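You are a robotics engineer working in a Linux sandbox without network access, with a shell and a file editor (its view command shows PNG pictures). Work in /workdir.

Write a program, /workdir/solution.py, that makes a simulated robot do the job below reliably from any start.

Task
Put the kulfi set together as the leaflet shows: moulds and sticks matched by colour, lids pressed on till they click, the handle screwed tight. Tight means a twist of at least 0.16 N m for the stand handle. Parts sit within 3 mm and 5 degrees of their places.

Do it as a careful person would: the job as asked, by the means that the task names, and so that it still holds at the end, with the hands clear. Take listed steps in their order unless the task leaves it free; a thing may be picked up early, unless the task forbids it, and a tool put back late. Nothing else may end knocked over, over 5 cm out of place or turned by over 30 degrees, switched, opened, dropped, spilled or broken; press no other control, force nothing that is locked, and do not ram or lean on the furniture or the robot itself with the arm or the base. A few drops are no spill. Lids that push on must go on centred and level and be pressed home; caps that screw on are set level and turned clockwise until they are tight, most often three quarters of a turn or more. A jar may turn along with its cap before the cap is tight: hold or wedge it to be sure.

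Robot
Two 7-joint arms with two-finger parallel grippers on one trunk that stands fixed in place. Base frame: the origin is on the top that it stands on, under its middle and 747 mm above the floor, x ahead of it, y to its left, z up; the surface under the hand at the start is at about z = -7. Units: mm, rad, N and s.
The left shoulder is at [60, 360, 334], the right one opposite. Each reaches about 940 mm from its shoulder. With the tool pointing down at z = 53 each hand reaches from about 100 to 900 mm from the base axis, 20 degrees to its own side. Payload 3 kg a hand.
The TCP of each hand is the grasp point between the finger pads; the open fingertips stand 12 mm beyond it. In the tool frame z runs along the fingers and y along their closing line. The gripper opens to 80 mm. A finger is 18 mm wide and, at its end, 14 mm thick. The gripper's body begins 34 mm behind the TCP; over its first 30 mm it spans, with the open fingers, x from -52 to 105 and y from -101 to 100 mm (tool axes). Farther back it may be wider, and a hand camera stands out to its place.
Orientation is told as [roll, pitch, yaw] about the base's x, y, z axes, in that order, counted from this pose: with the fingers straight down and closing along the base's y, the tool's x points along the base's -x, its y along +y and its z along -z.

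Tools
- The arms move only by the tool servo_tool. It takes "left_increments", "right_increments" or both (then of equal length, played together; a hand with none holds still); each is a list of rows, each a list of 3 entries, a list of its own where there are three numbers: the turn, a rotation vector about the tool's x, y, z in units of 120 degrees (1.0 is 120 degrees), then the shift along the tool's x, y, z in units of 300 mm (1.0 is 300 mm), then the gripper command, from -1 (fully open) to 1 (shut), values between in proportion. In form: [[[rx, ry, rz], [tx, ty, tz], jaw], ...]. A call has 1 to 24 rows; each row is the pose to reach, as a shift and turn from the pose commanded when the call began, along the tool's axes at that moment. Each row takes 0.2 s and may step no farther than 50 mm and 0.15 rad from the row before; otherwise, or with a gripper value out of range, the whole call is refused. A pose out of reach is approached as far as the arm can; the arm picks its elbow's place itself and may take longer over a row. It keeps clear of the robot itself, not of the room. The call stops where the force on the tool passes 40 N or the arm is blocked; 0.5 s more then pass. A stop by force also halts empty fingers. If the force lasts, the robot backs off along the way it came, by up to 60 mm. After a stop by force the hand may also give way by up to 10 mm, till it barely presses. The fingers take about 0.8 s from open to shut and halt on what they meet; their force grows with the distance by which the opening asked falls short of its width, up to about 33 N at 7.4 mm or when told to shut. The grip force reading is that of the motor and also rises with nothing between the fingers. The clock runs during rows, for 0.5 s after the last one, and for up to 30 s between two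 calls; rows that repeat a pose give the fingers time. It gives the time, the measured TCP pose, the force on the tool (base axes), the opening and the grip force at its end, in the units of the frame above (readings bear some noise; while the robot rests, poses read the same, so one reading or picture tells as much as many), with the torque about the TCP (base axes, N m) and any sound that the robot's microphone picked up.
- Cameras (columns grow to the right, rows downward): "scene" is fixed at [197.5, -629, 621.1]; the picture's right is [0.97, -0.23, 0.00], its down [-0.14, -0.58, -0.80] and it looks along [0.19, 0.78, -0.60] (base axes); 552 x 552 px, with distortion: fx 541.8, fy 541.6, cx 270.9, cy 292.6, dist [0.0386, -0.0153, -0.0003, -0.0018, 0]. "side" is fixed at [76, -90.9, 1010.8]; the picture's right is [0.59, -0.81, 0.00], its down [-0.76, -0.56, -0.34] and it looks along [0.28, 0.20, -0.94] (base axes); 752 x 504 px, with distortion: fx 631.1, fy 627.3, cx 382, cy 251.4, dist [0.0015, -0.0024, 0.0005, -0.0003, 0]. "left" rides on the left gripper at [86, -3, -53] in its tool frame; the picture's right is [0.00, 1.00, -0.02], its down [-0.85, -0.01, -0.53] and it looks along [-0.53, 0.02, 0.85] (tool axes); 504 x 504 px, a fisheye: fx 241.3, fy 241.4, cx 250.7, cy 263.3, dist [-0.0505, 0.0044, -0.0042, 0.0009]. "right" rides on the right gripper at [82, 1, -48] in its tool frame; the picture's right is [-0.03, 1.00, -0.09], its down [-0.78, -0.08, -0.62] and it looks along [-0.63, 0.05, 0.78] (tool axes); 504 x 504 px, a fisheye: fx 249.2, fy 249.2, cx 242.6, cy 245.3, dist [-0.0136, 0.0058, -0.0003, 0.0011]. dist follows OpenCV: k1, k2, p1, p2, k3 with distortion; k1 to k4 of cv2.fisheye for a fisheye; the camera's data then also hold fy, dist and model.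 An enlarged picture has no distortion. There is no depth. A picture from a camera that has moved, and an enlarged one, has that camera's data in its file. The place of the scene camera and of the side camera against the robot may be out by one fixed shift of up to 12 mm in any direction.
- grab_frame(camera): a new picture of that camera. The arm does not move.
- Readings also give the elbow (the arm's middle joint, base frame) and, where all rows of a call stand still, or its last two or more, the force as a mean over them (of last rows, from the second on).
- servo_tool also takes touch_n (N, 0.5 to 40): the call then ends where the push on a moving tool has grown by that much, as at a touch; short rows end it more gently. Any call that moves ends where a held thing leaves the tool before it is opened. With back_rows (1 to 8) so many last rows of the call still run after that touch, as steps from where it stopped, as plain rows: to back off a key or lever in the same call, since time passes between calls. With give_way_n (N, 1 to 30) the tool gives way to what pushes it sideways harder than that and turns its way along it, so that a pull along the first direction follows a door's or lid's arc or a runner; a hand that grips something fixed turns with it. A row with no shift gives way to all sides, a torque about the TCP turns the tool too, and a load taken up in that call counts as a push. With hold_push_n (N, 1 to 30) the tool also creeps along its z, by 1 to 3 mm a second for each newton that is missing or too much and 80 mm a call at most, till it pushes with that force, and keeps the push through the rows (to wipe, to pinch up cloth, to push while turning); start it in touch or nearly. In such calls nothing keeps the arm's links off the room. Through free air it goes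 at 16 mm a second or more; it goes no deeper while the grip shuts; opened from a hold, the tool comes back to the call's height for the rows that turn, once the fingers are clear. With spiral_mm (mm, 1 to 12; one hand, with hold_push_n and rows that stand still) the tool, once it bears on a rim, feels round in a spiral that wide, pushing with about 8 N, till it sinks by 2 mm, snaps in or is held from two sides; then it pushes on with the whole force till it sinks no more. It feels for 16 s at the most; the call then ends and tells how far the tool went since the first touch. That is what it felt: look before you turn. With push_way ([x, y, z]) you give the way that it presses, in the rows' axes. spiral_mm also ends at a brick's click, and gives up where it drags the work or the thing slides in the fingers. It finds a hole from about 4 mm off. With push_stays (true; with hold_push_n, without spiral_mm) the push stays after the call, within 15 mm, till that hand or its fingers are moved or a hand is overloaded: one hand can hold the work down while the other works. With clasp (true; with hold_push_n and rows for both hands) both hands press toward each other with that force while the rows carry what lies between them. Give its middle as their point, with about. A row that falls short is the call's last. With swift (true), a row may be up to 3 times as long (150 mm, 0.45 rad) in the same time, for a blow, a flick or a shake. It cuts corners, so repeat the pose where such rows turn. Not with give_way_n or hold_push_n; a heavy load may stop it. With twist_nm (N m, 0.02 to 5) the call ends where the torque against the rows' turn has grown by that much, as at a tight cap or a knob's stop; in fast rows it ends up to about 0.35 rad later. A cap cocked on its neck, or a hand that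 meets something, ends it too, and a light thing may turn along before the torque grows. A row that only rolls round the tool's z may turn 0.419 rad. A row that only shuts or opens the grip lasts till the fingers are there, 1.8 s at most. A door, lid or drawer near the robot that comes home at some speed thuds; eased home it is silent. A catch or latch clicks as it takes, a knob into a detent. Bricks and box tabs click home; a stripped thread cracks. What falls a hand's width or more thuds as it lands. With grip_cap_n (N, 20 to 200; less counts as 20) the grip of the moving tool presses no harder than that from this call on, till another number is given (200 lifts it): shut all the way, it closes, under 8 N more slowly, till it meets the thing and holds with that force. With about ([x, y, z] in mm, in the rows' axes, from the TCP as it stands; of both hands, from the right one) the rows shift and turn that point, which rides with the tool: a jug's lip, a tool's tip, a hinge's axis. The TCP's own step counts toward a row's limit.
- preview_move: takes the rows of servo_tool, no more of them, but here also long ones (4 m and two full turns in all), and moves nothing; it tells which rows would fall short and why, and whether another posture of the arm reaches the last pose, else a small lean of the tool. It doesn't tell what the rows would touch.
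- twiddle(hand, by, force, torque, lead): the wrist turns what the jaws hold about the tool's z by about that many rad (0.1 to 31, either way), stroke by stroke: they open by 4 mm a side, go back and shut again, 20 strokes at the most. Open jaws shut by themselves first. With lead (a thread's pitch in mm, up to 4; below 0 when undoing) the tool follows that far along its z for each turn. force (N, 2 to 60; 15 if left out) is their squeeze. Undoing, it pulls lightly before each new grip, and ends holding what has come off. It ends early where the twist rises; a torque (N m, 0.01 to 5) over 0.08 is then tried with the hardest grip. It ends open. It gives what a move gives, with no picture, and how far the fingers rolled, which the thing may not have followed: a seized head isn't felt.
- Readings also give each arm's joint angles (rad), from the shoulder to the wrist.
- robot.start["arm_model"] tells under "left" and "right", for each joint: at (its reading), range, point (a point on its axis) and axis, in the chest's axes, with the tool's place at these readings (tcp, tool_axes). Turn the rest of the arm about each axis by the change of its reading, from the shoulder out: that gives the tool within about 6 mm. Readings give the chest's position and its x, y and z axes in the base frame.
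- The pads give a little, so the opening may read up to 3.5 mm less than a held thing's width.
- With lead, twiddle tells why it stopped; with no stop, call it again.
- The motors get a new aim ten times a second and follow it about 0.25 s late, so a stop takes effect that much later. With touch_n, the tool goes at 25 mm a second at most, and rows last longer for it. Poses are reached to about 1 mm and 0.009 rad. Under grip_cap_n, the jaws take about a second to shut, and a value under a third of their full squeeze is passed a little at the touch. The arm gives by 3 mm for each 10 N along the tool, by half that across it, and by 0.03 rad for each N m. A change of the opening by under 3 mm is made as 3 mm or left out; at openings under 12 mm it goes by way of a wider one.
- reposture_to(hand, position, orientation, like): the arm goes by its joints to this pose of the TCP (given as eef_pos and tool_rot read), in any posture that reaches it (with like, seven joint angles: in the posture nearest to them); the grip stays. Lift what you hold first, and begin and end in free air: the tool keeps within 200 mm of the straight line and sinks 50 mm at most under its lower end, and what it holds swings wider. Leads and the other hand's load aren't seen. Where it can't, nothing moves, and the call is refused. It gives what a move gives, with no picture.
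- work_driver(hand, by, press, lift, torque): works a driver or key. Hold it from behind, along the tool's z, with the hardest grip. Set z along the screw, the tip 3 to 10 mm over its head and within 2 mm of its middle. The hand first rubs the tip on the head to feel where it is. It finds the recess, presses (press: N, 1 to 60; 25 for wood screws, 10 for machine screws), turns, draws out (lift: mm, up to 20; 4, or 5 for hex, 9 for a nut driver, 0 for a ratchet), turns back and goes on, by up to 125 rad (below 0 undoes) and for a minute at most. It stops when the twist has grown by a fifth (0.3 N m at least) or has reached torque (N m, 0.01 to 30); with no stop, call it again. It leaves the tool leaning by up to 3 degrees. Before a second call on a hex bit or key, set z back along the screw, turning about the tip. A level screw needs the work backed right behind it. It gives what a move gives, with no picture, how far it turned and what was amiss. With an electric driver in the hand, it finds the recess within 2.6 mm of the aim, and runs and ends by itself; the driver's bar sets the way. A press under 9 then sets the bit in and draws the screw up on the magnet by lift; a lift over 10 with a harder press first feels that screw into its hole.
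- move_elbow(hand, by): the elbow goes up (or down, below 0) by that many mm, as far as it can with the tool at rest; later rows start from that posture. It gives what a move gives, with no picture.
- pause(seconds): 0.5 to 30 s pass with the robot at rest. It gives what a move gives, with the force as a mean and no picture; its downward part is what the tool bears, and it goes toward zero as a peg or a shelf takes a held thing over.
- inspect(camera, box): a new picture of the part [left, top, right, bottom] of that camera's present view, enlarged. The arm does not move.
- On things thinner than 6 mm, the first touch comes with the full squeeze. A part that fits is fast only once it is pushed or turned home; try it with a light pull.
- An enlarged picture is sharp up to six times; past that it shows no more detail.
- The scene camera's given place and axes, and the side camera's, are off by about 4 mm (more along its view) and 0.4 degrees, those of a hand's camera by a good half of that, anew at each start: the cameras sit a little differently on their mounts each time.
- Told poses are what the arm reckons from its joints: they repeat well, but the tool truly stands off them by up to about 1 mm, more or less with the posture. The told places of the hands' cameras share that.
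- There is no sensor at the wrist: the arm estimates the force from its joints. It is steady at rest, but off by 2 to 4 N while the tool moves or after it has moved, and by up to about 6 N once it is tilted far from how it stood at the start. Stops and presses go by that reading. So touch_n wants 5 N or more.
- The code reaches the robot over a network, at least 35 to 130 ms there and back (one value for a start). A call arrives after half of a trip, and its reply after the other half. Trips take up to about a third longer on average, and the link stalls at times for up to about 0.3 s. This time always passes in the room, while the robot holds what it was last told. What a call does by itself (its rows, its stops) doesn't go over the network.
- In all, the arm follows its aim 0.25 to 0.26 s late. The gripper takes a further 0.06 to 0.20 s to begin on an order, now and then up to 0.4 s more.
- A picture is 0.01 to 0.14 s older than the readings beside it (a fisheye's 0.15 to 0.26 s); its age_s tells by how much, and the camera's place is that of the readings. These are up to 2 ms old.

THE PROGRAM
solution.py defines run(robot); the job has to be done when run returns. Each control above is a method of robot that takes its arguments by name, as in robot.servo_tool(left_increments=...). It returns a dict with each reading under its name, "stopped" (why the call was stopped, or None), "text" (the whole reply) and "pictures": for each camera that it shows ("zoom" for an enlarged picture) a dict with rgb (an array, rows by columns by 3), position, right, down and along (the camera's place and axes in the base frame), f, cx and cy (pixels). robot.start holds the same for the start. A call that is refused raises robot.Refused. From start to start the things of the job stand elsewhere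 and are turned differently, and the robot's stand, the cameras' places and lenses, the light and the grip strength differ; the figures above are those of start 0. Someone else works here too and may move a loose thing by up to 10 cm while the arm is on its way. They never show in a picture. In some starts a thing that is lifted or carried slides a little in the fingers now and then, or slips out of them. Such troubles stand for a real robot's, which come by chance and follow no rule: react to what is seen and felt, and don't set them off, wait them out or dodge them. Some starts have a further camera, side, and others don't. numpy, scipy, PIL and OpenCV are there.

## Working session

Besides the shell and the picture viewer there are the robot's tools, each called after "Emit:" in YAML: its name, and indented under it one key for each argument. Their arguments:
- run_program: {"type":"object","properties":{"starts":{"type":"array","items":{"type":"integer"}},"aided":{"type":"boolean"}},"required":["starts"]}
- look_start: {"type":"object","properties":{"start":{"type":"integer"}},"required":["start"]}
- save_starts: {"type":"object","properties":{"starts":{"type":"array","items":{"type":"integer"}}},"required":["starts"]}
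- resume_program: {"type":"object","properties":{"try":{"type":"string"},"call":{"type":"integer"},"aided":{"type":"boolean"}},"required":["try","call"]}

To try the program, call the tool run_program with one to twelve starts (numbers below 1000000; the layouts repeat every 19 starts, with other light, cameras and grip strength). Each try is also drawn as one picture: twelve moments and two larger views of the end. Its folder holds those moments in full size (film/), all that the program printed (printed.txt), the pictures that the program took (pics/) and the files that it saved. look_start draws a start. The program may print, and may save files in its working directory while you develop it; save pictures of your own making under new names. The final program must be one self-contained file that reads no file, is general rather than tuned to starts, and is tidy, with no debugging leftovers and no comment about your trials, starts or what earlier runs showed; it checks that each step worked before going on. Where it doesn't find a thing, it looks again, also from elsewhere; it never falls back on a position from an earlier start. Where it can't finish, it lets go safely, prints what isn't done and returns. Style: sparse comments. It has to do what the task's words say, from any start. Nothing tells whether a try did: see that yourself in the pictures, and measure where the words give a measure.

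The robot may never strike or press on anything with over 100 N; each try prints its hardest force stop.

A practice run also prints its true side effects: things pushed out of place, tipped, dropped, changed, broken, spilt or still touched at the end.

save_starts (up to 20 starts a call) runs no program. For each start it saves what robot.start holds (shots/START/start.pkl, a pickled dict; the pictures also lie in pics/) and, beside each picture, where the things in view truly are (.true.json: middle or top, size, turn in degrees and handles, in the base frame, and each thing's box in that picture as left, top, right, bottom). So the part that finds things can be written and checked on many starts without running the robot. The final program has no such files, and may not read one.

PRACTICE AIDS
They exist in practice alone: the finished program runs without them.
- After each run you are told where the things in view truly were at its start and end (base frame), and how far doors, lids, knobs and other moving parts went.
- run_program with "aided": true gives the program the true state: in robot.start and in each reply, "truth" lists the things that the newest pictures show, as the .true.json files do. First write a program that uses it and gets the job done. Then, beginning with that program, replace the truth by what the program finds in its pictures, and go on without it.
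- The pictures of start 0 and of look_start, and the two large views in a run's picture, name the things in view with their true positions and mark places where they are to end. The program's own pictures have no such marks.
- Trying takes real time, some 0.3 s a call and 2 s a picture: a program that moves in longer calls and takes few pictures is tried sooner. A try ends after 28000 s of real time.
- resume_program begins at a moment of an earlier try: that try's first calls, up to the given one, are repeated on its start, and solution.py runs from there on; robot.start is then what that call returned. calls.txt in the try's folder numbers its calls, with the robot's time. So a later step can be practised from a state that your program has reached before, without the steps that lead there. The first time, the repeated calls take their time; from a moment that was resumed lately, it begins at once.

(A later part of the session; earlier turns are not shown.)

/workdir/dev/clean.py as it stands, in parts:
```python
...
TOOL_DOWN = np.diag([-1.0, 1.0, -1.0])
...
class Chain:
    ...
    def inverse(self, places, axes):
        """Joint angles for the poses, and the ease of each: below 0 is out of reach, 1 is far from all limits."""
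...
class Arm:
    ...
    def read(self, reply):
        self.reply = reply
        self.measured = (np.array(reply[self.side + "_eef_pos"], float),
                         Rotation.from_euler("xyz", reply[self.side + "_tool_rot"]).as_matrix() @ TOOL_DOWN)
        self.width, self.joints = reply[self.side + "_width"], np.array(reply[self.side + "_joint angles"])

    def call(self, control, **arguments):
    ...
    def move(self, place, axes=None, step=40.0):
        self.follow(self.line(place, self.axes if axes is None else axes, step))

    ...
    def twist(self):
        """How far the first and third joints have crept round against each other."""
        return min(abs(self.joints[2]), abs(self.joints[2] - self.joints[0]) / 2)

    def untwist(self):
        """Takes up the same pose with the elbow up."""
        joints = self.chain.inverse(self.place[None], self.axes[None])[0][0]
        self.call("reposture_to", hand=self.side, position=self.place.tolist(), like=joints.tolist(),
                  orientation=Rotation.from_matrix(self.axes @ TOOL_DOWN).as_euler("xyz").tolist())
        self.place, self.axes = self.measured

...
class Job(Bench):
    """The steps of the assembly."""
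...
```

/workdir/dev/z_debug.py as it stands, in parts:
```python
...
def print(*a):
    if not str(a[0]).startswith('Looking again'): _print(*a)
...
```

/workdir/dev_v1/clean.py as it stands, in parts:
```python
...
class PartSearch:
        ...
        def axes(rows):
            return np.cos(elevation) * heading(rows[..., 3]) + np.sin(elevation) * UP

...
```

View /workdir/runs/028_start1008/film.png

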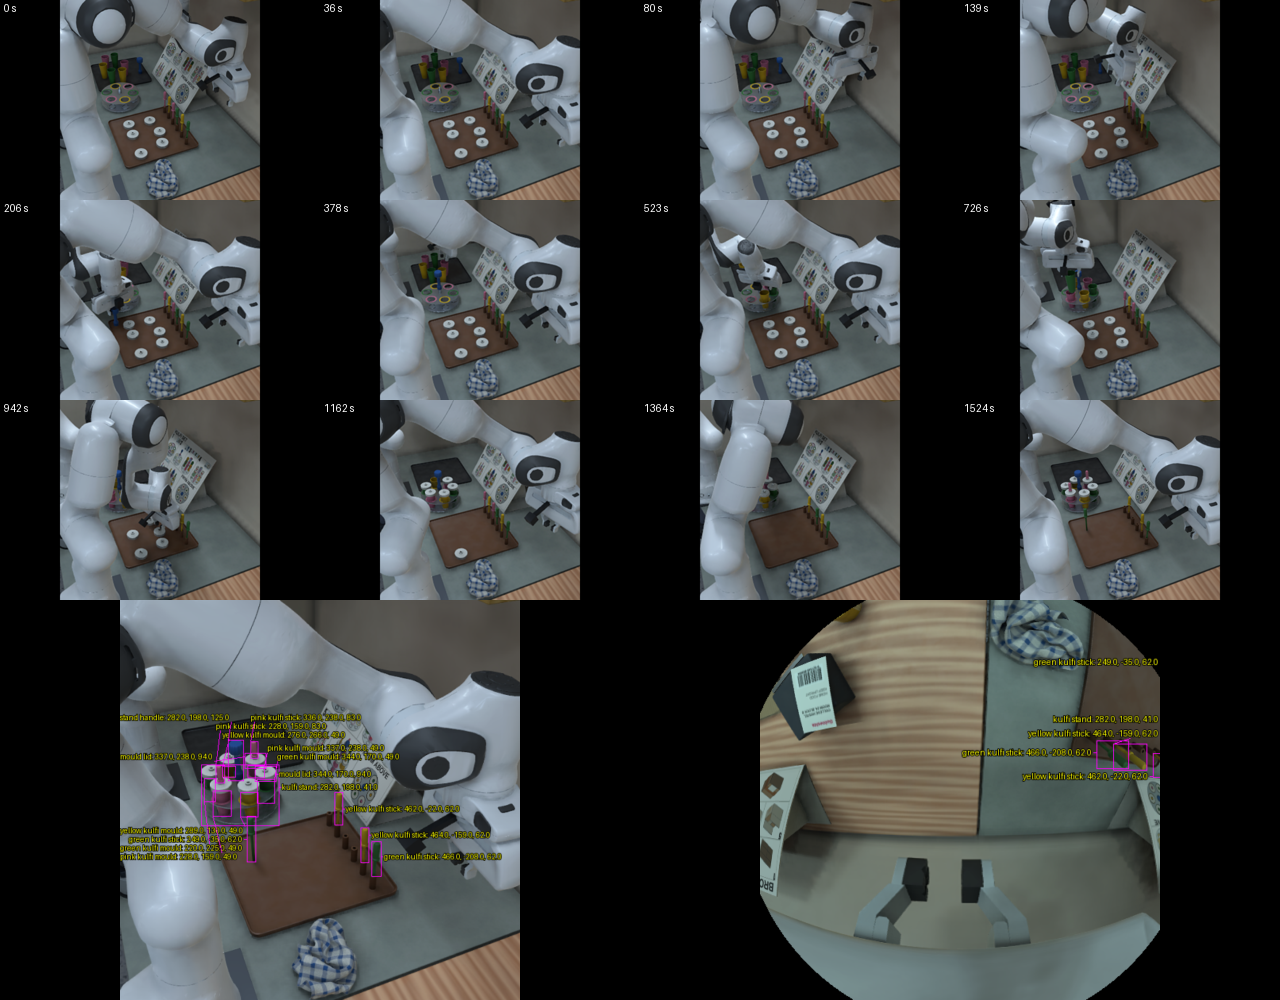

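```bash
cd /workdir && sed -n 835,866p runs/028_start1008/calls.txt | tr '\n' ';'; cat dev/z_debug.py; cat dev/rs.py
```

```text
835 1397.5 s servo_tool;836 1399.8 s servo_tool;837 1401.0 s servo_tool;838 1402.0 s servo_tool;839 1403.2 s pause;840 1403.3 s grab_frame;841 1403.4 s inspect;842 1404.3 s servo_tool;843 1405.5 s pause;844 1405.7 s inspect;845 1406.6 s servo_tool;846 1409.7 s servo_tool;847 1410.8 s servo_tool;848 1412.7 s servo_tool;849 1415.1 s servo_tool;850 1420.0 s servo_tool;851 1421.5 s servo_tool;852 1422.3 s servo_tool;853 1423.5 s pause;854 1423.6 s grab_frame;855 1423.7 s inspect;856 1424.9 s servo_tool;857 1429.0 s servo_tool;858 1430.2 s pause;859 1430.2 s inspect;860 1430.4 s inspect;861 1431.5 s servo_tool;862 1434.1 s servo_tool;863 1436.9 s servo_tool;864 1438.1 s servo_tool;865 1439.5 s servo_tool;866 1444.7 s servo_tool;

# ---------------------------------------------------------------- debug wrappers (never in the final file)
import pickle, time, traceback
np.set_printoptions(suppress=True, precision=1, linewidth=200)
_D = dict(n=0, t=0.0, log=[], rec=[], job=None, truth=None)
def _log(*a): _D['log'].append(f"[{_D['n']} {_D['t']:.0f}s] " + ' '.join(str(x) for x in a))
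def _plain(o):
    if isinstance(o, Body): return ('B', o.kind, o.colour, o.scale, o.foot, o.axis)
    if isinstance(o, Stand): return ('S', o.foot, o.axes, o.scale, o.colours, set(o.fitted))
    if isinstance(o, View): return ('V', o._n, o._pic, o.position, o.axes, o.tool, o.opening, o._grey)
    if isinstance(o, (list, tuple)): return [_plain(x) for x in o]
    return o
class _Spy:
    def __init__(s, r): s._r = r; s.start = r.start; s.Refused = r.Refused
    def __getattr__(s, name):
        f = getattr(s._r, name)
        def call(**kw):
            if _D.get('drop') and name == 'servo_tool': _drop(kw)
            r = f(**kw); _D['n'] += 1; _D['t'] = r.get('time', _D['t'])
            if r.get('truth'): _D['truth'] = r['truth']
            heard = [l for l in r['text'].split('\n') if 'heard' in l or 'rolled' in l or 'out of reach' in l]
            if 'out of reach' in r['text'] or name == 'reposture_to': heard += [r[k + '_joint angles'] for k in ('left', 'right')] + [r[k + '_eef_pos'] for k in ('left', 'right')]
            st = r.get('stopped')
            st = st and 'as much as was asked' not in st and st.split('; the commanded')[0]
            if heard or st: _log('  !!', name, st or '', heard)
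            return r
        return call
_RNG = np.random.default_rng()
def _drop(kw):
    arm, left = _D['drop']; rows = kw.get(arm.side + '_increments')
    if rows is None: return
    if not arm.held: _D['drop'] = None
    elif left < len(rows):
        for row in rows[left:]: row[2] = 1 - (arm.width + 6) / 40
        _D['drop'] = None; _log('DROP', arm.held, arm.place)
    else: _D['drop'] = arm, left - len(rows)
_vi = View.__init__
def _view_init(s, picture, position, axes, tool, opening, grey):
    _vi(s, picture, position, axes, tool, opening, grey); s._n = _D['n']; s._grey = grey
    s._pic = {k: v for k, v in picture.items() if k != 'rgb'}
View.__init__ = _view_init
def _true(b):
    T = [t for t in _D['truth'] or [] if t['name'].endswith(b.kind if isinstance(b, Body) else 'stand')]
    if not T: return ''
    t = min(T, key=lambda t: np.linalg.norm(np.array(t['centre']) - b.centre)); d = b.centre - t['centre']
    return f" err{d if isinstance(b, Body) else d[:2]} tt{t['tilt']}" if np.linalg.norm(d[:2]) < 20 else ''
_fit = fit_outline
def fit_outline(view, thing, moves, blockers=(), pivot=None):
    out, q = _fit(view, thing, moves, blockers, pivot)
    who = [f.name for f in traceback.extract_stack()[:-1] if f.name[0] != '<' and f.name != 'fit_held'][-1]
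    if who in ('refined', 'search_held'): return out, q
    view = view[0]
    q0 = q
    if who == 'locate_held': q = view.agreement(out)
    _D['rec'].append(('fit', who, _plain([view, thing, moves, blockers, pivot, out, q]), _D['truth']))
    ex = f"tilt{np.degrees(np.linalg.norm(swing(thing.axis, out.axis))):.1f}/{np.degrees(np.arccos(min(1,out.axis[2]))):.1f}" if isinstance(out, Body) else f"yaw{np.degrees(out.yaw - thing.yaw):.1f}"
    if who != 'calibrate' and who != 'spot_stand': _log('  fit', who, thing if isinstance(thing, Body) else 'stand', f"q{q:.2f} d{out.centre - thing.centre} {ex}{_true(out)}")
    return out, q0
def _wrap(cls, name, before=None, after=None):
    f = getattr(cls, name)
    def g(s, *a, **k):
        if before: before(s, *a, **k)
        t0 = time.process_time(); r = f(s, *a, **k); _D['cpu'] = time.process_time() - t0
        if after: after(s, r, *a, **k)
        return r
    setattr(cls, name, g)
_wrap(Arm, 'feel', after=lambda s, r, place, force=8, gentle=0: (r or gentle) and _log('  feel', force, 'touch' if r else 'free', 'left over', s.measured[0] - place, 'F', np.array(s.reply[s.side + '_contact_force'])))
_wrap(Arm, 'set_jaws', after=lambda s, r, o: o == 0 and _log('  width', s.width, 'q', np.round(s.joints, 2).tolist()))
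_wrap(Job, 'choose', after=lambda s, p, kind: _log('PLAN' + ' REMOVE' * isinstance(p, Removal) + ' RELOCATE' * isinstance(p, Relocation) + ' DRAG' * isinstance(p, Drag), p.part, p.part.foot, f'az{p.part.axis[2]:.2f}', p.arm.side, f"SHOVE{p.stroke}" if isinstance(p, (Shove, Drag, Relocation)) else f"lean{np.degrees(p.grip.lean):.0f} w{p.grip.width:.1f}", f"cost{p.cost:.1f}/{p.start.cost:.1f} cpu{_D['cpu']:.0f}"))
_wrap(Job, 'fit_in', before=lambda s, arm, ring: _log(' SEAT', arm.held, ring, 'q', np.round(arm.joints, 2).tolist()))
_wrap(Job, 'set_down', before=lambda s, arm, spot: _log(' STAGE', arm.held, spot.foot, 'q', np.round(arm.joints, 2).tolist()))
_wrap(Job, 'calibrate', after=lambda s, r: _log('CALIB', s.stand.foot, f"dia{178 * s.stand.scale:.1f} yaw{np.degrees(s.stand.yaw):.1f}", *[np.r_[a.eye_error[:3], 1000 * a.eye_error[3:]] for a in s.arms]))
def _surveyed(s, r):
    _D['rec'].append(('survey', '', _plain([s.views, s.stand, s.loose, dict(s.wanted()), s.middle]), _D['truth']))
    _log('SURVEY', len(s.views), 'views', len(s.loose), 'of', sum(s.wanted().values()), f"cpu{_D['cpu']:.0f} stand", s.stand.foot, '|', ' '.join(f"{p.colour[0]}{p.kind[0]}{'~' if p in s.unsure else ''}{p.centre[0]:.0f},{p.centre[1]:.0f}" for p in s.loose))
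_wrap(Job, 'survey', after=_surveyed)
_wrap(Job, 'book', after=lambda s, r, p: _log('  BOOK', p, 'loose' if p in s.loose else 'home', p.foot - s.stand.seat(p.kind, s.stand.ring_at(p)).foot, f'tilt{np.degrees(p.tilt):.1f}', _true(p)))
def _refined(s, r, o):
    _D['rec'].append(('refined', '', _plain([s.views, s.model, s.blockers, o, r]), _D['truth']))
    _log('  refined', s.model, len(s.views), *[f'{b[0]:.2f}({a[0]:.2f}){b[1].centre.round()}t{np.degrees(b[1].tilt):.0f}' for a, b in sorted(zip(o, r), key=lambda x: -x[1][0])[:3]])
_wrap(PartSearch, 'refined', after=_refined)
def _fetched(s, r, plan):
    k = plan.part.kind
    if plan.arm.held and plan.part.upright and _D.get('n' + k, 0) < _DROP.get('most', 3) and _RNG.random() < _DROP.get(k, 0):
        _D['n' + k] = _D.get('n' + k, 0) + 1 + 2 * (k == 'handle'); _D['drop'] = plan.arm, int(_RNG.integers(*_DROP.get('rows', (0, 32))))
_wrap(Job, 'fetch', after=_fetched)
_DROP = dict(_ODDS)
_adj = adjust
def adjust(stand, sightings):
    _D['rec'].append(('adjust', '', _plain([stand, sightings]), _D['truth'])); return _adj(stand, sightings)
def _trouble_init(s, m): Exception.__init__(s, m); _log('TROUBLE', m)
Trouble.__init__ = _trouble_init
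Job.MOST_TROUBLES = _MOST
_run = run
_STATE = None
_STOP = None
if _STOP: ORDER = ORDER; _choose = Job.choose
def _stop_choose(s, kind):
    if kind == _STOP: raise KeyboardInterrupt
    return _choose(s, kind)
if _STOP: Job.choose = _stop_choose
def _unplain(o):
    if o[0] == 'B': return Body(*o[1:])
    s = Stand(o[1], 0, o[3], o[4]); s.axes = o[2]; s.fitted = o[5]; return s
if _STATE:
    def _run(robot):
        import base64
        st = pickle.loads(base64.b64decode(_STATE)); J = Job(robot)
        J.stand = _unplain(st['stand']); J.loose = [_unplain(b) for b in st['loose']]; J.sockets = [_unplain(b) for b in st['sockets']]
        J.mark_out(); J.middle, J.far, J.views, J.secured = st['middle'], st['far'], [None], set(J.stand.fitted)
        for a, e in zip(J.arms, st['eyes']): a.eye_error = e
        J.find_stand = J.mark_out = J.calibrate = lambda: None
        J.run()
_print = print
def print(*a):
    if not str(a[0]).startswith('Looking again'): _print(*a)
def run(robot):
    robot = _Spy(robot)
    if len(robot.start.get('pictures', ())) < 3:
        robot.start = {**robot.start, **robot.pause(seconds=1), 'pictures': {k: robot.grab_frame(camera=k)['pictures'][k] for k in ('left', 'right')}}
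    try: _run(robot)
    except KeyboardInterrupt: print('stopped early as asked')
    except Exception: _log(traceback.format_exc()); print(traceback.format_exc()[-700:])
    finally:
        open('log.txt', 'w').write('\n'.join(_D['log']) + '\n'); pickle.dump(_D['rec'], open('rec.pkl', 'wb'))
        print('calls', _D['n'], 'time', _D['t'])
# rs.py 021_134:k [stopkind] : embed the state at survey k into the debug solution.py (for resume_program);  rs.py - stopkind
from t8 import *
import base64,re
s=open('solution.py').read()
if sys.argv[1]!='-':
    J=state(sys.argv[1]); run='runs/'+sys.argv[1].split(':')[0].replace('_','_start')
    l=[x for x in open(run+'/log.txt') if 'CALIB' in x][-1]; eyes=[np.array(e.split(),float)*[1,1,1,.001,.001,.001] for e in re.findall(r'\[([^\]]*)\]',l)[-2:]]
    B=lambda o:('B',o.kind,o.colour,o.scale,o.foot,o.axis); o=J.stand
    st=dict(stand=('S',o.foot,o.axes,o.scale,o.colours,set(o.fitted)),loose=list(map(B,J.loose)),sockets=list(map(B,J.sockets)),middle=J.middle,far=J.far,eyes=eyes)
    s=s.replace('_STATE = None','_STATE = %r'%base64.b64encode(pickle.dumps(st)))
if len(sys.argv)>2: s=s.replace('_STOP = None','_STOP = %r'%sys.argv[2])
open('solution.py','w').write(s)
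```

```bash
cd /workdir && cp dev/clean.py solution.py && cat >> solution.py <<'EOF'

def run(robot):
    np.set_printoptions(suppress=True, precision=2, linewidth=200)
    print(robot.start['text'][:600])
    robot.start = {**robot.start, **robot.pause(seconds=1), 'pictures': {k: robot.grab_frame(camera=k)['pictures'][k] for k in ('left', 'right')}}
    J = Job(robot)
    for a in J.arms: print(a.side, a.place, a.joints, a.width, a.twist(), a.chain.inverse(a.place[None], a.axes[None]))
EOF
```

```text
(no output)
```

Emit:
resume_program:
  try: "028_start1008"
  call: 848

```text
start 1008: the program ran to its end; ended at 1414 s after 3 calls; force stops 0; side effects: kulfi stick1 is still touched; picture: runs/029_start1008/film.png
truly, at the start (base frame, mm): kulfi stand middle [282.0, 198.0, 41.0], turned 96.0 degrees; yellow kulfi mould middle [253.0, 457.0, 45.0], turned -45.0 degrees; yellow kulfi stick middle [462.0, -22.0, 62.0], turned -89.0 degrees; green kulfi mould middle [343.0, 555.0, 45.0], turned 39.0 degrees; green kulfi stick middle [461.0, -114.0, 62.0], turned -89.0 degrees; pink kulfi mould middle [375.0, 441.0, 45.0], turned 137.0 degrees; pink kulfi stick middle [459.0, 24.0, 62.0], turned -89.0 degrees; yellow kulfi mould middle [341.0, 364.0, 45.0], turned -132.0 degrees; yellow kulfi stick middle [464.0, -159.0, 62.0], turned -89.0 degrees; green kulfi mould middle [283.0, 379.0, 45.0], turned 61.0 degrees; green kulfi stick middle [466.0, -208.0, 62.0], turned -89.0 degrees; pink kulfi mould middle [284.0, 546.0, 45.0], turned 127.0 degrees; pink kulfi stick middle [461.0, -69.0, 62.0], turned -89.0 degrees; stand handle middle [465.0, 431.0, 50.0], turned -21.0 degrees; mould lid middle [383.0, -102.0, 9.0], turned -92.0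 degrees; mould lid middle [268.0, -6.0, 9.0], turned 84.0 degrees
truly, at the end (base frame, mm): kulfi stand middle [282.0, 198.0, 41.0], turned 96.0 degrees; yellow kulfi mould middle [276.0, 266.0, 49.0], turned -53.0 degrees; yellow kulfi stick middle [462.0, -22.0, 62.0], turned -89.0 degrees; green kulfi mould middle [344.0, 170.0, 49.0], turned -64.0 degrees; green kulfi stick middle [461.0, -114.0, 102.0], turned -88.0 degrees; pink kulfi mould middle [337.0, 238.0, 49.0], turned 116.0 degrees; pink kulfi stick middle [228.0, 159.0, 83.0], turned 48.0 degrees; yellow kulfi mould middle [289.0, 130.0, 49.0], turned 100.0 degrees; yellow kulfi stick middle [464.0, -159.0, 62.0], turned -89.0 degrees; green kulfi mould middle [220.0, 225.0, 49.0], turned 40.0 degrees; green kulfi stick middle [466.0, -208.0, 62.0], turned -89.0 degrees; pink kulfi mould middle [228.0, 159.0, 49.0], turned -31.0 degrees; pink kulfi stick middle [336.0, 238.0, 83.0], turned -132.0 degrees; stand handle middle [282.0, 198.0, 125.0], turned 119.0 degrees; mould lid middle [337.0, 238.0, 94.0], turned -105.0 degrees; mould lid middle [344.0, 170.0, 94.0], turned 39.0 degrees
time: 1412.7
left_eef_pos: [345.3, 667.9, 300.2]
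left_tool_rot: [0.0, 0.002, -0.002]
left_contact_force: [-0.7, -2.4, 1.6]
left_moment: [0.31, -0.24, 0.1]
left_width: 18.2
left_gripper_force: 0.1
left_joint angles: [-0.571, -0.358, -0.244, 2.527, -0.105, 0.967, -0.742]
left_elbow: [19.1, 357.1, 657.9]
right_eef_pos: [459.4, -112.6, 147.4]
right_tool_rot: [-0.021, -0.009, 0.915]
right_contact_force: [0.0, 0.8, 0.9]
right_moment: [0.03, 0.01, -0.04]
right_width: 13.8
right_gripper_force: 26.1
right_joint angles: [-0.559, 0.209, 1.077, 2.499, -0.384, 0.559, -0.079]
right_elbow: [185.7, -353.1, 63
left [345.3 667.9 300.2] [-0.57 -0.36 -0.24  2.53 -0.1   0.97 -0.74] 18.2 0.16349999999999998 (array([[-0.82, -0.35,  0.  ,  2.53, -0.  ,  0.96, -0.82]]), array([1.]))
right [ 459.5 -112.6  147.4] [-0.56  0.21  1.08  2.5  -0.38  0.56 -0.08] 13.8 0.8180000000000001 (array([[ 0.56,  0.09, -0.  ,  2.51, -0.03,  0.52, -0.33]]), array([1.]))
```

```bash
cd /workdir && cp dev/clean.py solution.py && cat >> solution.py <<'EOF'

def run(robot):
    np.set_printoptions(suppress=True, precision=2, linewidth=200)
    robot.start = {**robot.start, **robot.pause(seconds=1), 'pictures': {k: robot.grab_frame(camera=k)['pictures'][k] for k in ('left', 'right')}}
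    J = Job(robot)
    a = J.arms[1]; a.opening = 0
    def show(w): print(w, a.measured[0], a.joints, a.width, round(a.twist(),2), a.reply['right_elbow'], a.chain.inverse(a.place[None], a.axes[None])[0])
    show('start')
    a.move(np.array([460,-250,320.]), TOOL_DOWN); show('there')
    def attempt():
        try: a.untwist(); show('ok'); return True
        except Trouble as t: print(t)
    if attempt(): return
    for by in (30, 30, 30):
        try:
            a.call('move_elbow', hand='right', by=by); print(a.reply['text'].split('\n')[0], a.reply['stopped']); show('elbow')
        except Trouble as t: print(t)
    if attempt(): return
    for p in ([520,-300,320],[560,-360,320],[420,-360,300],[500,-150,300]):
        a.move(np.array(p,float), TOOL_DOWN); show(p)
        if attempt(): return
EOF
```

```text
(no output)
```

Emit:
resume_program:
  try: "028_start1008"
  call: 868

```text
start 1008: the program ran to its end; ended at 1461 s after 13 calls; force stops 0; side effects: kulfi stick1 is still touched; picture: runs/030_start1008/film.png
truly, at the start (base frame, mm): kulfi stand middle [282.0, 198.0, 41.0], turned 96.0 degrees; yellow kulfi mould middle [253.0, 457.0, 45.0], turned -45.0 degrees; yellow kulfi stick middle [462.0, -22.0, 62.0], turned -89.0 degrees; green kulfi mould middle [343.0, 555.0, 45.0], turned 39.0 degrees; green kulfi stick middle [461.0, -114.0, 62.0], turned -89.0 degrees; pink kulfi mould middle [375.0, 441.0, 45.0], turned 137.0 degrees; pink kulfi stick middle [459.0, 24.0, 62.0], turned -89.0 degrees; yellow kulfi mould middle [341.0, 364.0, 45.0], turned -132.0 degrees; yellow kulfi stick middle [464.0, -159.0, 62.0], turned -89.0 degrees; green kulfi mould middle [283.0, 379.0, 45.0], turned 61.0 degrees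; green kulfi stick middle [466.0, -208.0, 62.0], turned -89.0 degrees; pink kulfi mould middle [284.0, 546.0, 45.0], turned 127.0 degrees; pink kulfi stick middle [461.0, -69.0, 62.0], turned -89.0 degrees; stand handle middle [465.0, 431.0, 50.0], turned -21.0 degrees; mould lid middle [383.0, -102.0, 9.0], turned -92.0 degrees; mould lid middle [268.0, -6.0, 9.0], turned 84.0 degrees
truly, at the end (base frame, mm): kulfi stand middle [282.0, 198.0, 41.0], turned 96.0 degrees; yellow kulfi mould middle [276.0, 266.0, 49.0], turned -53.0 degrees; yellow kulfi stick middle [462.0, -22.0, 62.0], turned -89.0 degrees; green kulfi mould middle [344.0, 170.0, 49.0], turned -64.0 degrees; green kulfi stick middle [559.0, -360.0, 274.0], turned -138.0 degrees; pink kulfi mould middle [337.0, 238.0, 49.0], turned 116.0 degrees; pink kulfi stick middle [228.0, 159.0, 83.0], turned 48.0 degrees; yellow kulfi mould middle [289.0, 130.0, 49.0], turned 100.0 degrees; yellow kulfi stick middle [464.0, -159.0, 62.0], turned -89.0 degrees; green kulfi mould middle [220.0, 225.0, 49.0], turned 40.0 degrees; green kulfi stick middle [466.0, -208.0, 62.0], turned -89.0 degrees; pink kulfi mould middle [228.0, 159.0, 49.0], turned -31.0 degrees; pink kulfi stick middle [336.0, 238.0, 83.0], turned -132.0 degrees; stand handle middle [282.0, 198.0, 125.0], turned 119.0 degrees; mould lid middle [337.0, 238.0, 94.0], turned -105.0 degrees; mould lid middle [344.0, 170.0, 94.0], turned 39.0 degrees
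start [ 460.2 -249.5  320.3] [-1.82  0.69  2.19  2.47 -0.59  1.19  0.74] 13.8 2.0 [84.7, -535.1, 609.0] [[ 0.27 -0.39 -0.    2.51  0.    1.02  0.27]]
there [ 460.2 -249.5  320.3] [-1.82  0.69  2.19  2.47 -0.59  1.19  0.74] 13.8 2.0 [84.7, -535.1, 609.0] [[ 0.27 -0.39 -0.    2.51  0.    1.02  0.27]]
reposture_to was refused: it found no way there; nothing moved
time: 1451.5 None
elbow [ 460.  -249.9  319.9] [-2.07  0.54  2.4   2.5  -0.41  1.09  0.59] 13.8 2.23 [56.9, -483.1, 636.7] [[ 0.27 -0.39 -0.    2.51  0.    1.02  0.27]]
time: 1452.7 None
elbow [ 460.2 -249.9  319.8] [-2.42  0.43  2.71  2.51 -0.21  1.03  0.43] 13.8 2.56 [34.9, -427.9, 653.0] [[ 0.27 -0.39 -0.    2.51  0.    1.02  0.27]]
time: 1453.6 None
elbow [ 460.3 -250.   319.9] [-2.42  0.43  2.71  2.51 -0.21  1.03  0.43] 13.8 2.56 [34.9, -427.9, 653.0] [[ 0.27 -0.39 -0.    2.51  0.    1.02  0.27]]
reposture_to was refused: it found no way there; nothing moved
[520, -300, 320] [ 520.8 -301.2  319.9] [-2.22  0.33  2.39  2.36 -0.26  1.03  0.33] 13.8 2.3 [78.0, -429.0, 653.1] [[ 0.13 -0.24  0.    2.37 -0.    1.01  0.13]]
reposture_to was refused: it found no way there; nothing moved
[560, -360, 320] [ 559.5 -360.1  319.6] [-2.22  0.21  2.26  2.25 -0.18  1.03  0.14] 13.8 2.24 [101.9, -410.0, 654.0] [[-0.   -0.13 -0.    2.25  0.    1.02  0.  ]]
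ok [ 559.3 -359.9  320. ] [-0.03 -0.13  0.03  2.25  0.01  1.02 -0.  ] 13.4 0.03 [101.1, -359.1, 658.1] [[-0.   -0.13 -0.    2.25  0.    1.02  0.  ]]
```

```bash
cd /workdir; cat > dev/tw.py <<'EOF'
import glob,re,numpy as np
rows=[]
for f in sorted(glob.glob('/workdir/runs/0[12]*/log.txt')):
    if f.split('/')[-2]<'019': continue
    L=open(f).read().split('\n')
    for i,l in enumerate(L):
        m=re.search(r'width [\d.]+ q (\[.*\])',l)
        if m:
            q=eval(m.group(1)); tw=min(abs(q[2]),abs(q[2]-q[0])/2)
            nxt=[]
            for k in L[i+1:i+12]:
                if 'SEAT' in k or 'STAGE' in k or 'PLAN' in k: nxt.append(k); break
                if 'TROUBLE' in k or 'reposture' in k: nxt.append(k)
            rows.append((tw,f.split('/')[-2],l,nxt))
t=np.array([r[0] for r in rows]); print(len(t),np.histogram(t,[0,.3,.4,.5,.6,.7,.8,.9,3])[0])
for r in sorted(rows,key=lambda r:-r[0])[:16]: print(f'{r[0]:.2f}',r[1],r[2][:90],[k[:110] for k in r[3]])
EOF
python dev/tw.py; grep -h "did not get there" runs/0{19,2}*/log.txt | sed 's/.*TROUBLE//' | cut -c1-150 | sort | uniq -c; sed -n '/^class Relief/,/^def /p' dev/d_plan.py
```

```text
1196 [1091   79   11    5    4    1    1    4]
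1.86 021_start138 [525 941s]   width 12.8 q [-1.25, -0.44, 2.48, 2.64, 1.11, 0.3, -0.85] ['[530 953s]   !! reposture_to  [[-0.298, -0.36, -0.278, 2.525, -0.115, 0.969, -0.496], [0.255, -0.387, 0.01, 2.', '[537 962s]  SEAT white lid 1 q [0.72, 0.35, 0.41, 1.98, -0.19, 0.85, 0.05]']
1.83 021_start136 [278 514s]   width 37.7 q [1.61, -0.25, -2.04, 2.88, -0.09, 0.13, -1.4] ['[283 524s]   !! reposture_to  [[0.271, -0.391, -0.002, 2.512, 0.0, 1.021, 0.264], [0.248, -0.391, -0.492, 2.52', '[289 531s]  SEAT pink mould 0 q [0.69, -0.55, -0.25, 2.87, 0.08, 0.71, -1.16]']
1.18 024_start141 [427 784s]   width 42.4 q [0.86, -0.28, -1.5, 2.89, -0.16, 0.66, -2.54] ['[434 794s]  SEAT yellow mould 1 q [0.76, -0.63, -0.54, 2.77, 0.11, 1.07, -1.95]']
0.93 020_start127 [330 623s]   width 45.2 q [0.38, -0.2, -1.48, 2.89, -0.08, 0.66, -2.69] ['[338 636s]  SEAT green mould 5 q [0.84, -0.23, -0.33, 2.42, -0.02, 1.35, -2.99]']
0.87 026_start155 [244 448s]   width 38.1 q [0.8, 0.2, -0.94, 2.78, 1.15, 0.39, -2.28] ['[251 458s]  SEAT pink mould 0 q [0.73, -0.56, -0.3, 2.88, 0.04, 0.71, -1.14]']
0.72 024_start144 [1311 2294s]   width 51.2 q [1.19, -0.19, -0.72, 2.66, 1.92, 1.19, -1.04] ['[1324 2321s]  STAGE white lid [ 314.  -104.5   -2.5] q [1.14, 0.23, -0.08, 2.3, 0.03, 0.62, 0.13]']
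0.67 027_start160 [289 546s]   width 42.9 q [0.42, -0.04, -0.91, 2.87, 0.21, 0.69, -2.9] ['[298 556s]  SEAT yellow mould 1 q [0.43, -0.68, -0.21, 2.89, 0.37, 0.9, -1.67]']
0.65 021_start135 [398 695s]   width 45.6 q [0.23, -0.1, -1.06, 2.9, -0.08, 0.49, -2.83] ['[400 698s] TROUBLE the pink mould slipped out of the fingers', '[460 800s] PLAN pink mould [263.1 611.5  28.7] az-0.06 left lean-82 w33.7 cost10.3/0.3 cpu37']
0.64 026_start150 [1303 2428s]   width 0.0 q [0.83, -0.32, -0.64, 2.79, 0.39, 0.97, -2.39] ['[1318 2459s]   !! reposture_to  [[0.389, -0.365, -0.358, 2.52, -0.147, 0.976, 0.14], [0.262, -0.387, 0.007, 2.', '[1352 2495s] TROUBLE no lid can be reached']
0.60 027_start168 [362 674s]   width 40.0 q [0.9, -0.04, -0.6, 2.93, -0.04, 0.46, -3.06] ['[370 688s]  SEAT pink mould 3 q [0.66, -0.13, 0.43, 2.47, -0.06, 0.61, 0.48]']
0.59 026_start154 [376 657s]   width 45.0 q [0.18, -0.09, -1.0, 2.9, -0.07, 0.5, -2.84] ['[383 667s]  SEAT pink mould 0 q [0.43, -0.4, -0.25, 2.59, 0.11, 1.03, -2.09]']
0.53 019_start113 [177 378s]   width 43.7 q [0.37, 0.03, -0.7, 2.81, 0.07, 0.52, 0.0] ['[185 390s]  SEAT yellow mould 4 q [0.95, -0.26, -0.1, 2.47, -0.07, 1.14, -0.15]']
0.53 019_start120 [1041 1859s]   width 13.8 q [-0.66, 0.08, 0.53, 2.72, -0.13, 0.35, 0.77] ['[1049 1874s]  SEAT pink stick 3 q [0.25, -0.26, 0.78, 2.37, 0.22, 0.97, -1.34]']
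0.52 021_start136 [244 461s]   width 37.7 q [0.33, 0.26, -0.71, 2.61, 0.36, 0.57, -0.18] ['[252 476s]  SEAT pink mould 3 q [1.33, -0.6, -0.44, 2.87, -0.6, 0.82, -1.65]']
0.50 027_start160 [686 1220s]   width 13.5 q [1.27, 0.39, -0.5, 2.28, 0.37, 0.53, -0.44] ['[693 1230s]  SEAT pink stick 0 q [1.48, 0.35, -0.52, 1.76, 0.2, 1.09, 0.09]']
0.48 026_start158 [1053 1979s]   width 13.8 q [-0.39, 0.15, 0.58, 2.64, -0.21, 0.41, 0.13] ['[1060 1990s]  SEAT green stick 2 q [0.19, -0.46, 0.73, 2.52, 0.36, 1.01, -0.78]']
      1  the left arm did not get there (out of reach)
      1  the left arm did not get there (stopped in row 7 (left hand): the arm was blocked (forearm on something outside); the commanded pose is now the measu
      2  the left arm did not get there (stopped in row 8 (left hand): the arm was blocked (forearm on something outside); the commanded pose is now the measu
     11  the right arm did not get there (out of reach)
class Relief:
    """Height maps, in 1 mm cells, of the things on the table.

    The work area lies round `middle`. The leaflet begins at x = `far`, or behind `free_to` if that is farther.
    `ledges` marks the cells in which an edge shows on the table, such as a tray's rim.
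    """

    CORNER, SHAPE = np.array([0, -1000]), (800, 2000)
    MARGINS = (0.5, 1.8, 3, 5, 8, 13)
    PENALTIES = np.array([np.inf, 8, 4.5, 2.5, 1.2, 0.4, 0])
    HALF_WIDTH, CEILING, WRIST = 590, 345, 78
    ROBOT = np.array([(60, 360, 115), (60, -360, 115), (0, 0, 85), (-1000, 0, 980)])

    def __init__(self, middle, far, ledges, bodies, free_to=0.0):
        self.middle, self.far, self.ledges, self.bodies, self.free_to = middle, far, ledges, bodies, free_to
        self.layers = {}

    def layer(self, beside, above):
        """The heights with a margin beside and above all things, which are drawn slice by slice."""
        if (beside, above) not in self.layers:
            slices = []
            for body in self.bodies:
                levels = np.union1d(body.levels, np.arange(0, body.height, 4))
                sine, bearing = np.hypot(*body.axis[:2]), np.degrees(np.arctan2(*body.axis[:2]))
                for level, radius in zip(levels, np.interp(levels, body.levels, body.radii)):
                    x, y, z = body.foot + level * body.axis - np.r_[self.CORNER, 0]
                    size = round(radius * abs(body.axis[2]) + 2 * sine + beside), round(radius + beside)
                    slices.append((z + radius * sine + above, (round(y), round(x)), size, bearing))
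            heights = np.full(self.SHAPE, self.middle[2] - 3, np.float32)
            for top, centre, size, bearing in sorted(slices):
                cv2.ellipse(heights, centre, size, bearing, 0, 360, float(top), -1)
            self.layers[beside, above] = heights.ravel().astype(np.float16)
        return self.layers[beside, above]

    def cells(self, points):
        x, y = np.moveaxis(np.rint(points[..., :2] - self.CORNER).astype(int), -1, 0)
        return np.ravel_multi_index((x, y), self.SHAPE, mode="clip")

    def overreach(self, points):
        """How far the points lie beyond the work area, which is deeper on either side of the leaflet."""
        deeper = np.interp(np.abs(points[..., 1] - self.middle[1]), [260, 310], [0, 100])
        return points[..., 0] - np.maximum(self.far + deeper, self.free_to)

    def backdrop(self, points):
        """A slope that lies over the leaflet, which leans back behind the stand."""
        return self.middle[2] + np.clip(self.overreach(points) / 0.4, 0, 260)

    def admits(self, points):
        """Whether each set of points keeps off the robot's columns and the sides of the work area."""
        clear = [(np.hypot(points[..., 0] - x, points[..., 1] - y) > radius).all(-1) for x, y, radius in self.ROBOT]
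        return np.all(clear, axis=0) & (np.abs(points[..., 1] - self.middle[1]).max(-1) < self.HALF_WIDTH)

    def headroom(self, points):
        """How far each set of points has to rise to pass well over everything near it."""
        needed = np.maximum(self.layer(100, 15)[self.cells(points)], self.backdrop(points) + 15)
        return (needed - points[..., 2]).max(-1)

    def wrist_room(self, balls):
        """The height by which each set of the wrist's balls is clear."""
        below = np.maximum(self.layer(self.WRIST - 10, 0)[self.cells(balls)], self.backdrop(balls + 40 * X) + 10)
        return (balls[..., 2] - self.WRIST - below).min(-1)

    def penalty(self, fingers, rest):
        """The cost of the hand's nearness to things, for each of several poses."""
        points = np.concatenate([fingers, rest], axis=1)
        cells, heights = self.cells(points), points[..., 2]
        kept = sum((self.layer(margin, margin)[cells] < heights).all(1) for margin in self.MARGINS)
        over_slope = np.where(self.overreach(points) > -20, heights - self.backdrop(points), np.inf).min(1)
        inside = (over_slope > -3) & (rest[..., 2].min(1) > self.middle[2] + 18) & self.admits(rest)
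        on_ledge = (self.ledges.ravel()[cells] & (heights < self.middle[2] + TRAY_RIM)).sum(1)
        cost = self.PENALTIES[kept] + np.clip(1 - over_slope / 80, 0, 1) + np.minimum(on_ledge, 6)
        return np.where(inside, cost, np.inf)


class Planner:
    """Chooses arms, grips and tool poses for one state of the table.

    Goals map poses of a part to the cost of going on from there, which is 0 for a seat.
    Failures are pairs of arm and approach, with no arm where something was in the fingers' way.
    """

    def __init__(self, arms, relief, failures):
        self.arms, self.relief, self.bodies, self.failures = arms, relief, relief.bodies, failures
        self.approaches = {}

    def free_arms(self):
        return [arm for arm in self.arms if not arm.held]

    @lru_cache(maxsize=2)
    def relief_round(self, part):
        """The relief without the part and what it sits on."""
        others = [body for body in self.bodies if body is not part and
                  (body.kind == "plate" or not part.upright or np.linalg.norm((body.centre - part.centre)[:2]) > 8)]
        relief = Relief(self.relief.middle, self.relief.far, self.relief.ledges, others, part.hull()[:, 0].max() - 8)
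        if len(others) == len(self.bodies):
            relief.layers = self.relief.layers
        return relief

    def rate(self, arm, places, axes, opening, relief, cost):
        """Adds to the poses' costs for nearness to things, to the arm's limits and to poses that failed."""
        cost = cost + np.arccos(-axes[:, 2, 2].clip(-1, 1))
        rows = np.flatnonzero(cost < np.inf)
        cost[rows] += relief.penalty(*(places[rows, None] + points @ axes[rows].swapaxes(1, 2)
                                       for points in arm.surface(opening)))
        rows = np.flatnonzero(cost < np.inf)
        if len(rows):
            lifts = np.array([0, 70, 170])[:, None, None] * UP
            joints, ease = arm.reach((places[rows] + lifts).reshape(-1, 3), np.tile(axes[rows], (len(lifts), 1, 1)))
            joints, ease = joints[:len(rows)], ease.reshape(len(lifts), -1).min(0)
            balls = arm.chain.wrist_points(joints)
            aside = relief.HALF_WIDTH - 50 - np.abs(balls[..., 1] - relief.middle[1]).max(1)
            ease = np.min([ease, relief.wrist_room(balls) / 15, aside / 20], axis=0)
            cost[rows] += np.where(ease > 0, 1.5 * (1 - ease) ** 2 + 0.15 * np.abs(joints[:, 6]), np.inf)
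        for culprit, failed in self.failures:
            alike = np.exp(-((axes - failed.axes) ** 2).sum((1, 2)))
            apart = np.linalg.norm(places - failed.place, axis=1)
            cost += (culprit is arm) * (apart < 25) * (1 + 4 * alike)
            cost += (culprit is None) * (apart < 15) * 7 * (axes[:, :, 1] @ failed.axes[:, 1]) ** 4
        return cost

    def weigh(self, arm, part, grip, relief):
        places, axes = grip_poses(part, grip, np.radians(np.arange(0, 360, 7.5)))
        roll = np.abs(axes[:, 2, 1])
        opening = grip.width + (GRASP_PLAY if part in self.bodies else RELEASE_PLAY)
        fits = not part.contains(places[0] + arm.surface(opening)[1] @ axes[0].T, 2).any()
        cost = np.where(fits & (roll < (0.15 if grip.lands else 0.3)) & (axes[:, 2, 2] < 0.3), 4 * roll, np.inf)
        cost = self.rate(arm, places, axes, opening, relief, cost)
        return Approach(cost.min(), places[cost.argmin()], axes[cost.argmin()])

    def options(self, part, pairs):
        """The best approach to the part for each pair of arm and grip."""
        relief = self.relief_round(part)
        for arm, grip in pairs:
            if (arm, part, grip) not in self.approaches:
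                self.approaches[arm, part, grip] = self.weigh(arm, part, grip, relief)
        return [self.approaches[arm, part, grip] for arm, grip in pairs]

    def transfer(self, part, goals):
        """The cheapest way to bring the part to one of the goals."""
        best = NO_TRANSFER
        if part.kind == "lid" and part.axis[2] < -0.2:
            return next((plan for plan in self.pick_ups(part) if np.cos(plan.grip.lean) < -0.85), best)
        pairs = [(arm, grip) for arm in self.arms for grip in grips(part)
                 if (grip.final or any(goals.values())) and not (arm.held and part in self.bodies)]
        starts = dict(zip(pairs, self.options(part, pairs)))
        for goal in sorted(goals, key=goals.get):
            fitting = [pair for pair in pairs
                       if (pair[1].final or goals[goal]) and starts[pair].cost + goals[goal] < best.cost]
            for pair, end in zip(fitting, self.options(goal, fitting) if fitting else []):
                if starts[pair].cost + end.cost + goals[goal] < best.cost:
                    best = Transfer(starts[pair].cost + end.cost + goals[goal], *pair, part, starts[pair])
        return best

    def pick_ups(self, part):
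        """The possible ways to take the part, the easiest first."""
        pairs = list(product(self.free_arms(), grips(part)))
        plans = [Transfer(start.cost, *pair, part, start) for pair, start in zip(pairs, self.options(part, pairs))]
        return sorted((plan for plan in plans if plan.cost < np.inf), key=COST)

    def stroke(self, arm, part, places, axes, strokes, cost):
        """The easiest of several strokes with shut fingers, as its start and its shift."""
        relief = self.relief_round(part)
        for progress in (0.5, 1):
            cost = self.rate(arm, places + progress * strokes, axes, 0, relief, cost)
        row = cost.argmin()
        return Approach(cost[row] / 3, places[row], axes[row]), np.broadcast_to(strokes, places.shape)[row]

    def slides(self, part):
        """The free ways for the part along the table, as (way, length, the part at the end)."""
        bodies, bearing = self.relief_round(part).bodies, np.arctan2(part.axis[1], part.axis[0])
        for way, length in product(heading(bearing + np.arange(16) * np.pi / 8), (30, 60, 90)):
            stages = [part.at(part.foot + shift * way, part.axis) for shift in range(15, length + 1, 15)]
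            if not any(stage.overlaps(body) and not (stage is stages[0] and part.overlaps(body))
                       for stage, body in product(stages, bodies)):
                yield way, length, stages[-1].flat() if part.kind == "lid" else stages[-1]

    def shoves(self, part):
        """Ways to push the part from behind with shut fingers. Each tells where the part should end up."""
        yaw, pitch, gap = (v.ravel() for v in np.meshgrid(np.radians(np.arange(0, 360, 15)),
                                                          [-0.55, -0.3, 0, 0.2, 0.4], [0, 10, 20]))
        axes = np.array([tool_axes(*angles) for angles in zip(yaw, pitch)])
        share = 0.2 if part.upright else 0.5 if part.kind in ("mould", "lid") else 0.8
        for (way, length, moved), arm in product(self.slides(part), self.free_arms()):
            behind = part.foot + share * part.height * part.axis - np.outer(np.arange(0, 140, 2), way)
            back = behind[np.flatnonzero(part.contains(behind, 15)).max(initial=10)]
            places = back - 4 * UP - np.outer(gap, way) - FINGERTIP * axes[:, :, 2]
            cost = self.rate(arm, places, axes, 0, self.relief, gap / 10)
            start, shift = self.stroke(arm, part, places, axes, np.outer(length + 5 + gap / 2, way), cost)
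            yield Shove(start.cost + 5 + length / 15, arm, shift, moved, start)

    def drags(self, part):
        """Ways to draw a lid out of a corner, with the shut fingers resting on its leading edge."""
        if part.kind != "lid":
            return
        axes = np.array([tool_axes(yaw, pitch) for yaw in np.radians(np.arange(0, 360, 15))
                         for pitch in np.arange(-0.8, 0.7, 0.1)])
        for (way, length, moved), arm in product(self.slides(part), self.free_arms()):
            edge = part.centre + 0.8 * part.radius * unit(way - (way @ part.axis) * part.axis)
            places = edge - FINGERTIP * axes[:, :, 2]
            cost = self.rate(arm, places, axes, 0, self.relief_round(part), 0)
            start, shift = self.stroke(arm, part, places, axes, (length + 5) * way, cost)
            yield Drag(start.cost + 7 + length / 15, arm, shift, moved, start)

    def relocation(self, kind, shift):
        """The easiest way to carry the stand, without turning it, by its handle or post."""
        part = next(body for body in self.bodies if body.kind == kind)
        others = [body for body in self.bodies if np.linalg.norm((body.centre - part.centre)[:2]) > 80 * part.scale]
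        reliefs = self.relief_round(part), Relief(self.relief.middle, self.relief.far, self.relief.ledges, others)
        plans = []
        for arm, grip in product(self.free_arms(), grips(part)):
            places, axes = grip_poses(part, grip, np.radians(np.arange(0, 360, 15)))
            cost = np.zeros(len(places))
            for offset, relief in zip((0, shift), reliefs):
                cost = self.rate(arm, places + offset, axes, grip.width + GRASP_PLAY, relief, cost)
            start = Approach(cost.min(), places[cost.argmin()], axes[cost.argmin()])
            plans.append(Relocation(start.cost, arm, shift, part, start))
        return min(plans, key=COST, default=NO_TRANSFER)

    def extended(self, goals, stopovers):
        """The goals together with those stopovers from which one of them can be reached."""
        costs = {spot: 4 + self.transfer(spot, goals).cost for spot in stopovers}
        return {**goals, **{spot: cost for spot, cost in costs.items() if cost < np.inf}}

    def delivery(self, arm, goals):
        """The cheapest goal for the part that the arm holds, as (cost, goal, approach)."""
        ends = [(self.options(goal, [(arm, arm.grip)])[0], goal) for goal in goals if arm.grip.final or goals[goal]]
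        return min([(end.cost + goals[goal], goal, end) for end, goal in ends] + [(np.inf, None, None)], key=COST)
```

```bash
cd /workdir && cp dev/clean.py solution.py && cat >> solution.py <<'EOF'

def run(robot):
    np.set_printoptions(suppress=True, precision=2, linewidth=200)
    robot.start = {**robot.start, **robot.pause(seconds=1), 'pictures': {k: robot.grab_frame(camera=k)['pictures'][k] for k in ('left', 'right')}}
    J = Job(robot)
    a = J.arms[1]; a.opening = 0
    def show(w): print(w, a.measured[0], a.joints, a.width, round(a.twist(),2), a.reply['right_elbow'], a.chain.inverse(a.place[None], a.axes[None])[0])
    def attempt():
        try: a.untwist(); show('ok'); print(a.reply['text'][-200:]); return True
        except Trouble as t: print(t)
    for p in ([500,-130,330],[480,-10,330]):
        a.move(np.array(p,float), TOOL_DOWN); show(p)
        if attempt(): break
    a.move(np.array([460,-250,320.]), TOOL_DOWN); show('back')
EOF
```

```text
(no output)
```

Emit:
resume_program:
  try: "028_start1008"
  call: 868

```text
start 1008: the program ran to its end; ended at 1457 s after 6 calls; force stops 0; side effects: kulfi stick1 is still touched; picture: runs/031_start1008/film.png
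truly, at the start (base frame, mm): kulfi stand middle [282.0, 198.0, 41.0], turned 96.0 degrees; yellow kulfi mould middle [253.0, 457.0, 45.0], turned -45.0 degrees; yellow kulfi stick middle [462.0, -22.0, 62.0], turned -89.0 degrees; green kulfi mould middle [343.0, 555.0, 45.0], turned 39.0 degrees; green kulfi stick middle [461.0, -114.0, 62.0], turned -89.0 degrees; pink kulfi mould middle [375.0, 441.0, 45.0], turned 137.0 degrees; pink kulfi stick middle [459.0, 24.0, 62.0], turned -89.0 degrees; yellow kulfi mould middle [341.0, 364.0, 45.0], turned -132.0 degrees; yellow kulfi stick middle [464.0, -159.0, 62.0], turned -89.0 degrees; green kulfi mould middle [283.0, 379.0, 45.0], turned 61.0 degrees; green kulfi stick middle [466.0, -208.0, 62.0], turned -89.0 degrees; pink kulfi mould middle [284.0, 546.0, 45.0], turned 127.0 degrees; pink kulfi stick middle [461.0, -69.0, 62.0], turned -89.0 degrees; stand handle middle [465.0, 431.0, 50.0], turned -21.0 degrees; mould lid middle [383.0, -102.0, 9.0], turned -92.0 degrees; mould lid middle [268.0, -6.0, 9.0], turned 84.0 degrees
truly, at the end (base frame, mm): kulfi stand middle [282.0, 198.0, 41.0], turned 96.0 degrees; yellow kulfi mould middle [276.0, 266.0, 49.0], turned -53.0 degrees; yellow kulfi stick middle [462.0, -22.0, 62.0], turned -89.0 degrees; green kulfi mould middle [344.0, 170.0, 49.0], turned -64.0 degrees; green kulfi stick middle [460.0, -250.0, 275.0], turned -138.0 degrees; pink kulfi mould middle [337.0, 238.0, 49.0], turned 116.0 degrees; pink kulfi stick middle [228.0, 159.0, 83.0], turned 48.0 degrees; yellow kulfi mould middle [289.0, 130.0, 49.0], turned 100.0 degrees; yellow kulfi stick middle [464.0, -159.0, 62.0], turned -89.0 degrees; green kulfi mould middle [220.0, 225.0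, 49.0], turned 40.0 degrees; green kulfi stick middle [466.0, -208.0, 62.0], turned -89.0 degrees; pink kulfi mould middle [228.0, 159.0, 49.0], turned -31.0 degrees; pink kulfi stick middle [336.0, 238.0, 83.0], turned -132.0 degrees; stand handle middle [282.0, 198.0, 125.0], turned 119.0 degrees; mould lid middle [337.0, 238.0, 94.0], turned -105.0 degrees; mould lid middle [344.0, 170.0, 94.0], turned 39.0 degrees
[500, -130, 330] [ 500.6 -130.   330.2] [-1.48  0.35  2.04  2.23 -0.35  1.09  0.75] 13.8 1.76 [140.0, -426.2, 643.9] [[ 0.48 -0.15 -0.    2.25  0.    1.04  0.48]]
ok [ 499.8 -130.3  329.6] [ 0.46 -0.15  0.02  2.25  0.01  1.04  0.48] 13.8 0.02 [91.1, -343.0, 658.8] [[ 0.48 -0.15 -0.    2.25  0.    1.04  0.48]]
ht_joint angles: [0.459, -0.148, 0.021, 2.246, 0.005, 1.044, 0.48]
right_elbow: [91.1, -343.0, 658.8]
chest position: [-0.0, 0.1, 334.0]
chest axes: [[1.0, 0.0, 0.0], [0.0, 1.0, 0.0], [0.0, 0.0, 1.0]]
back [ 460.3 -249.8  320.5] [ 0.36 -0.39 -0.09  2.51 -0.04  1.02  0.29] 13.8 0.09 [21.1, -382.0, 658.1] [[ 0.27 -0.39  0.    2.51 -0.    1.02  0.27]]
```

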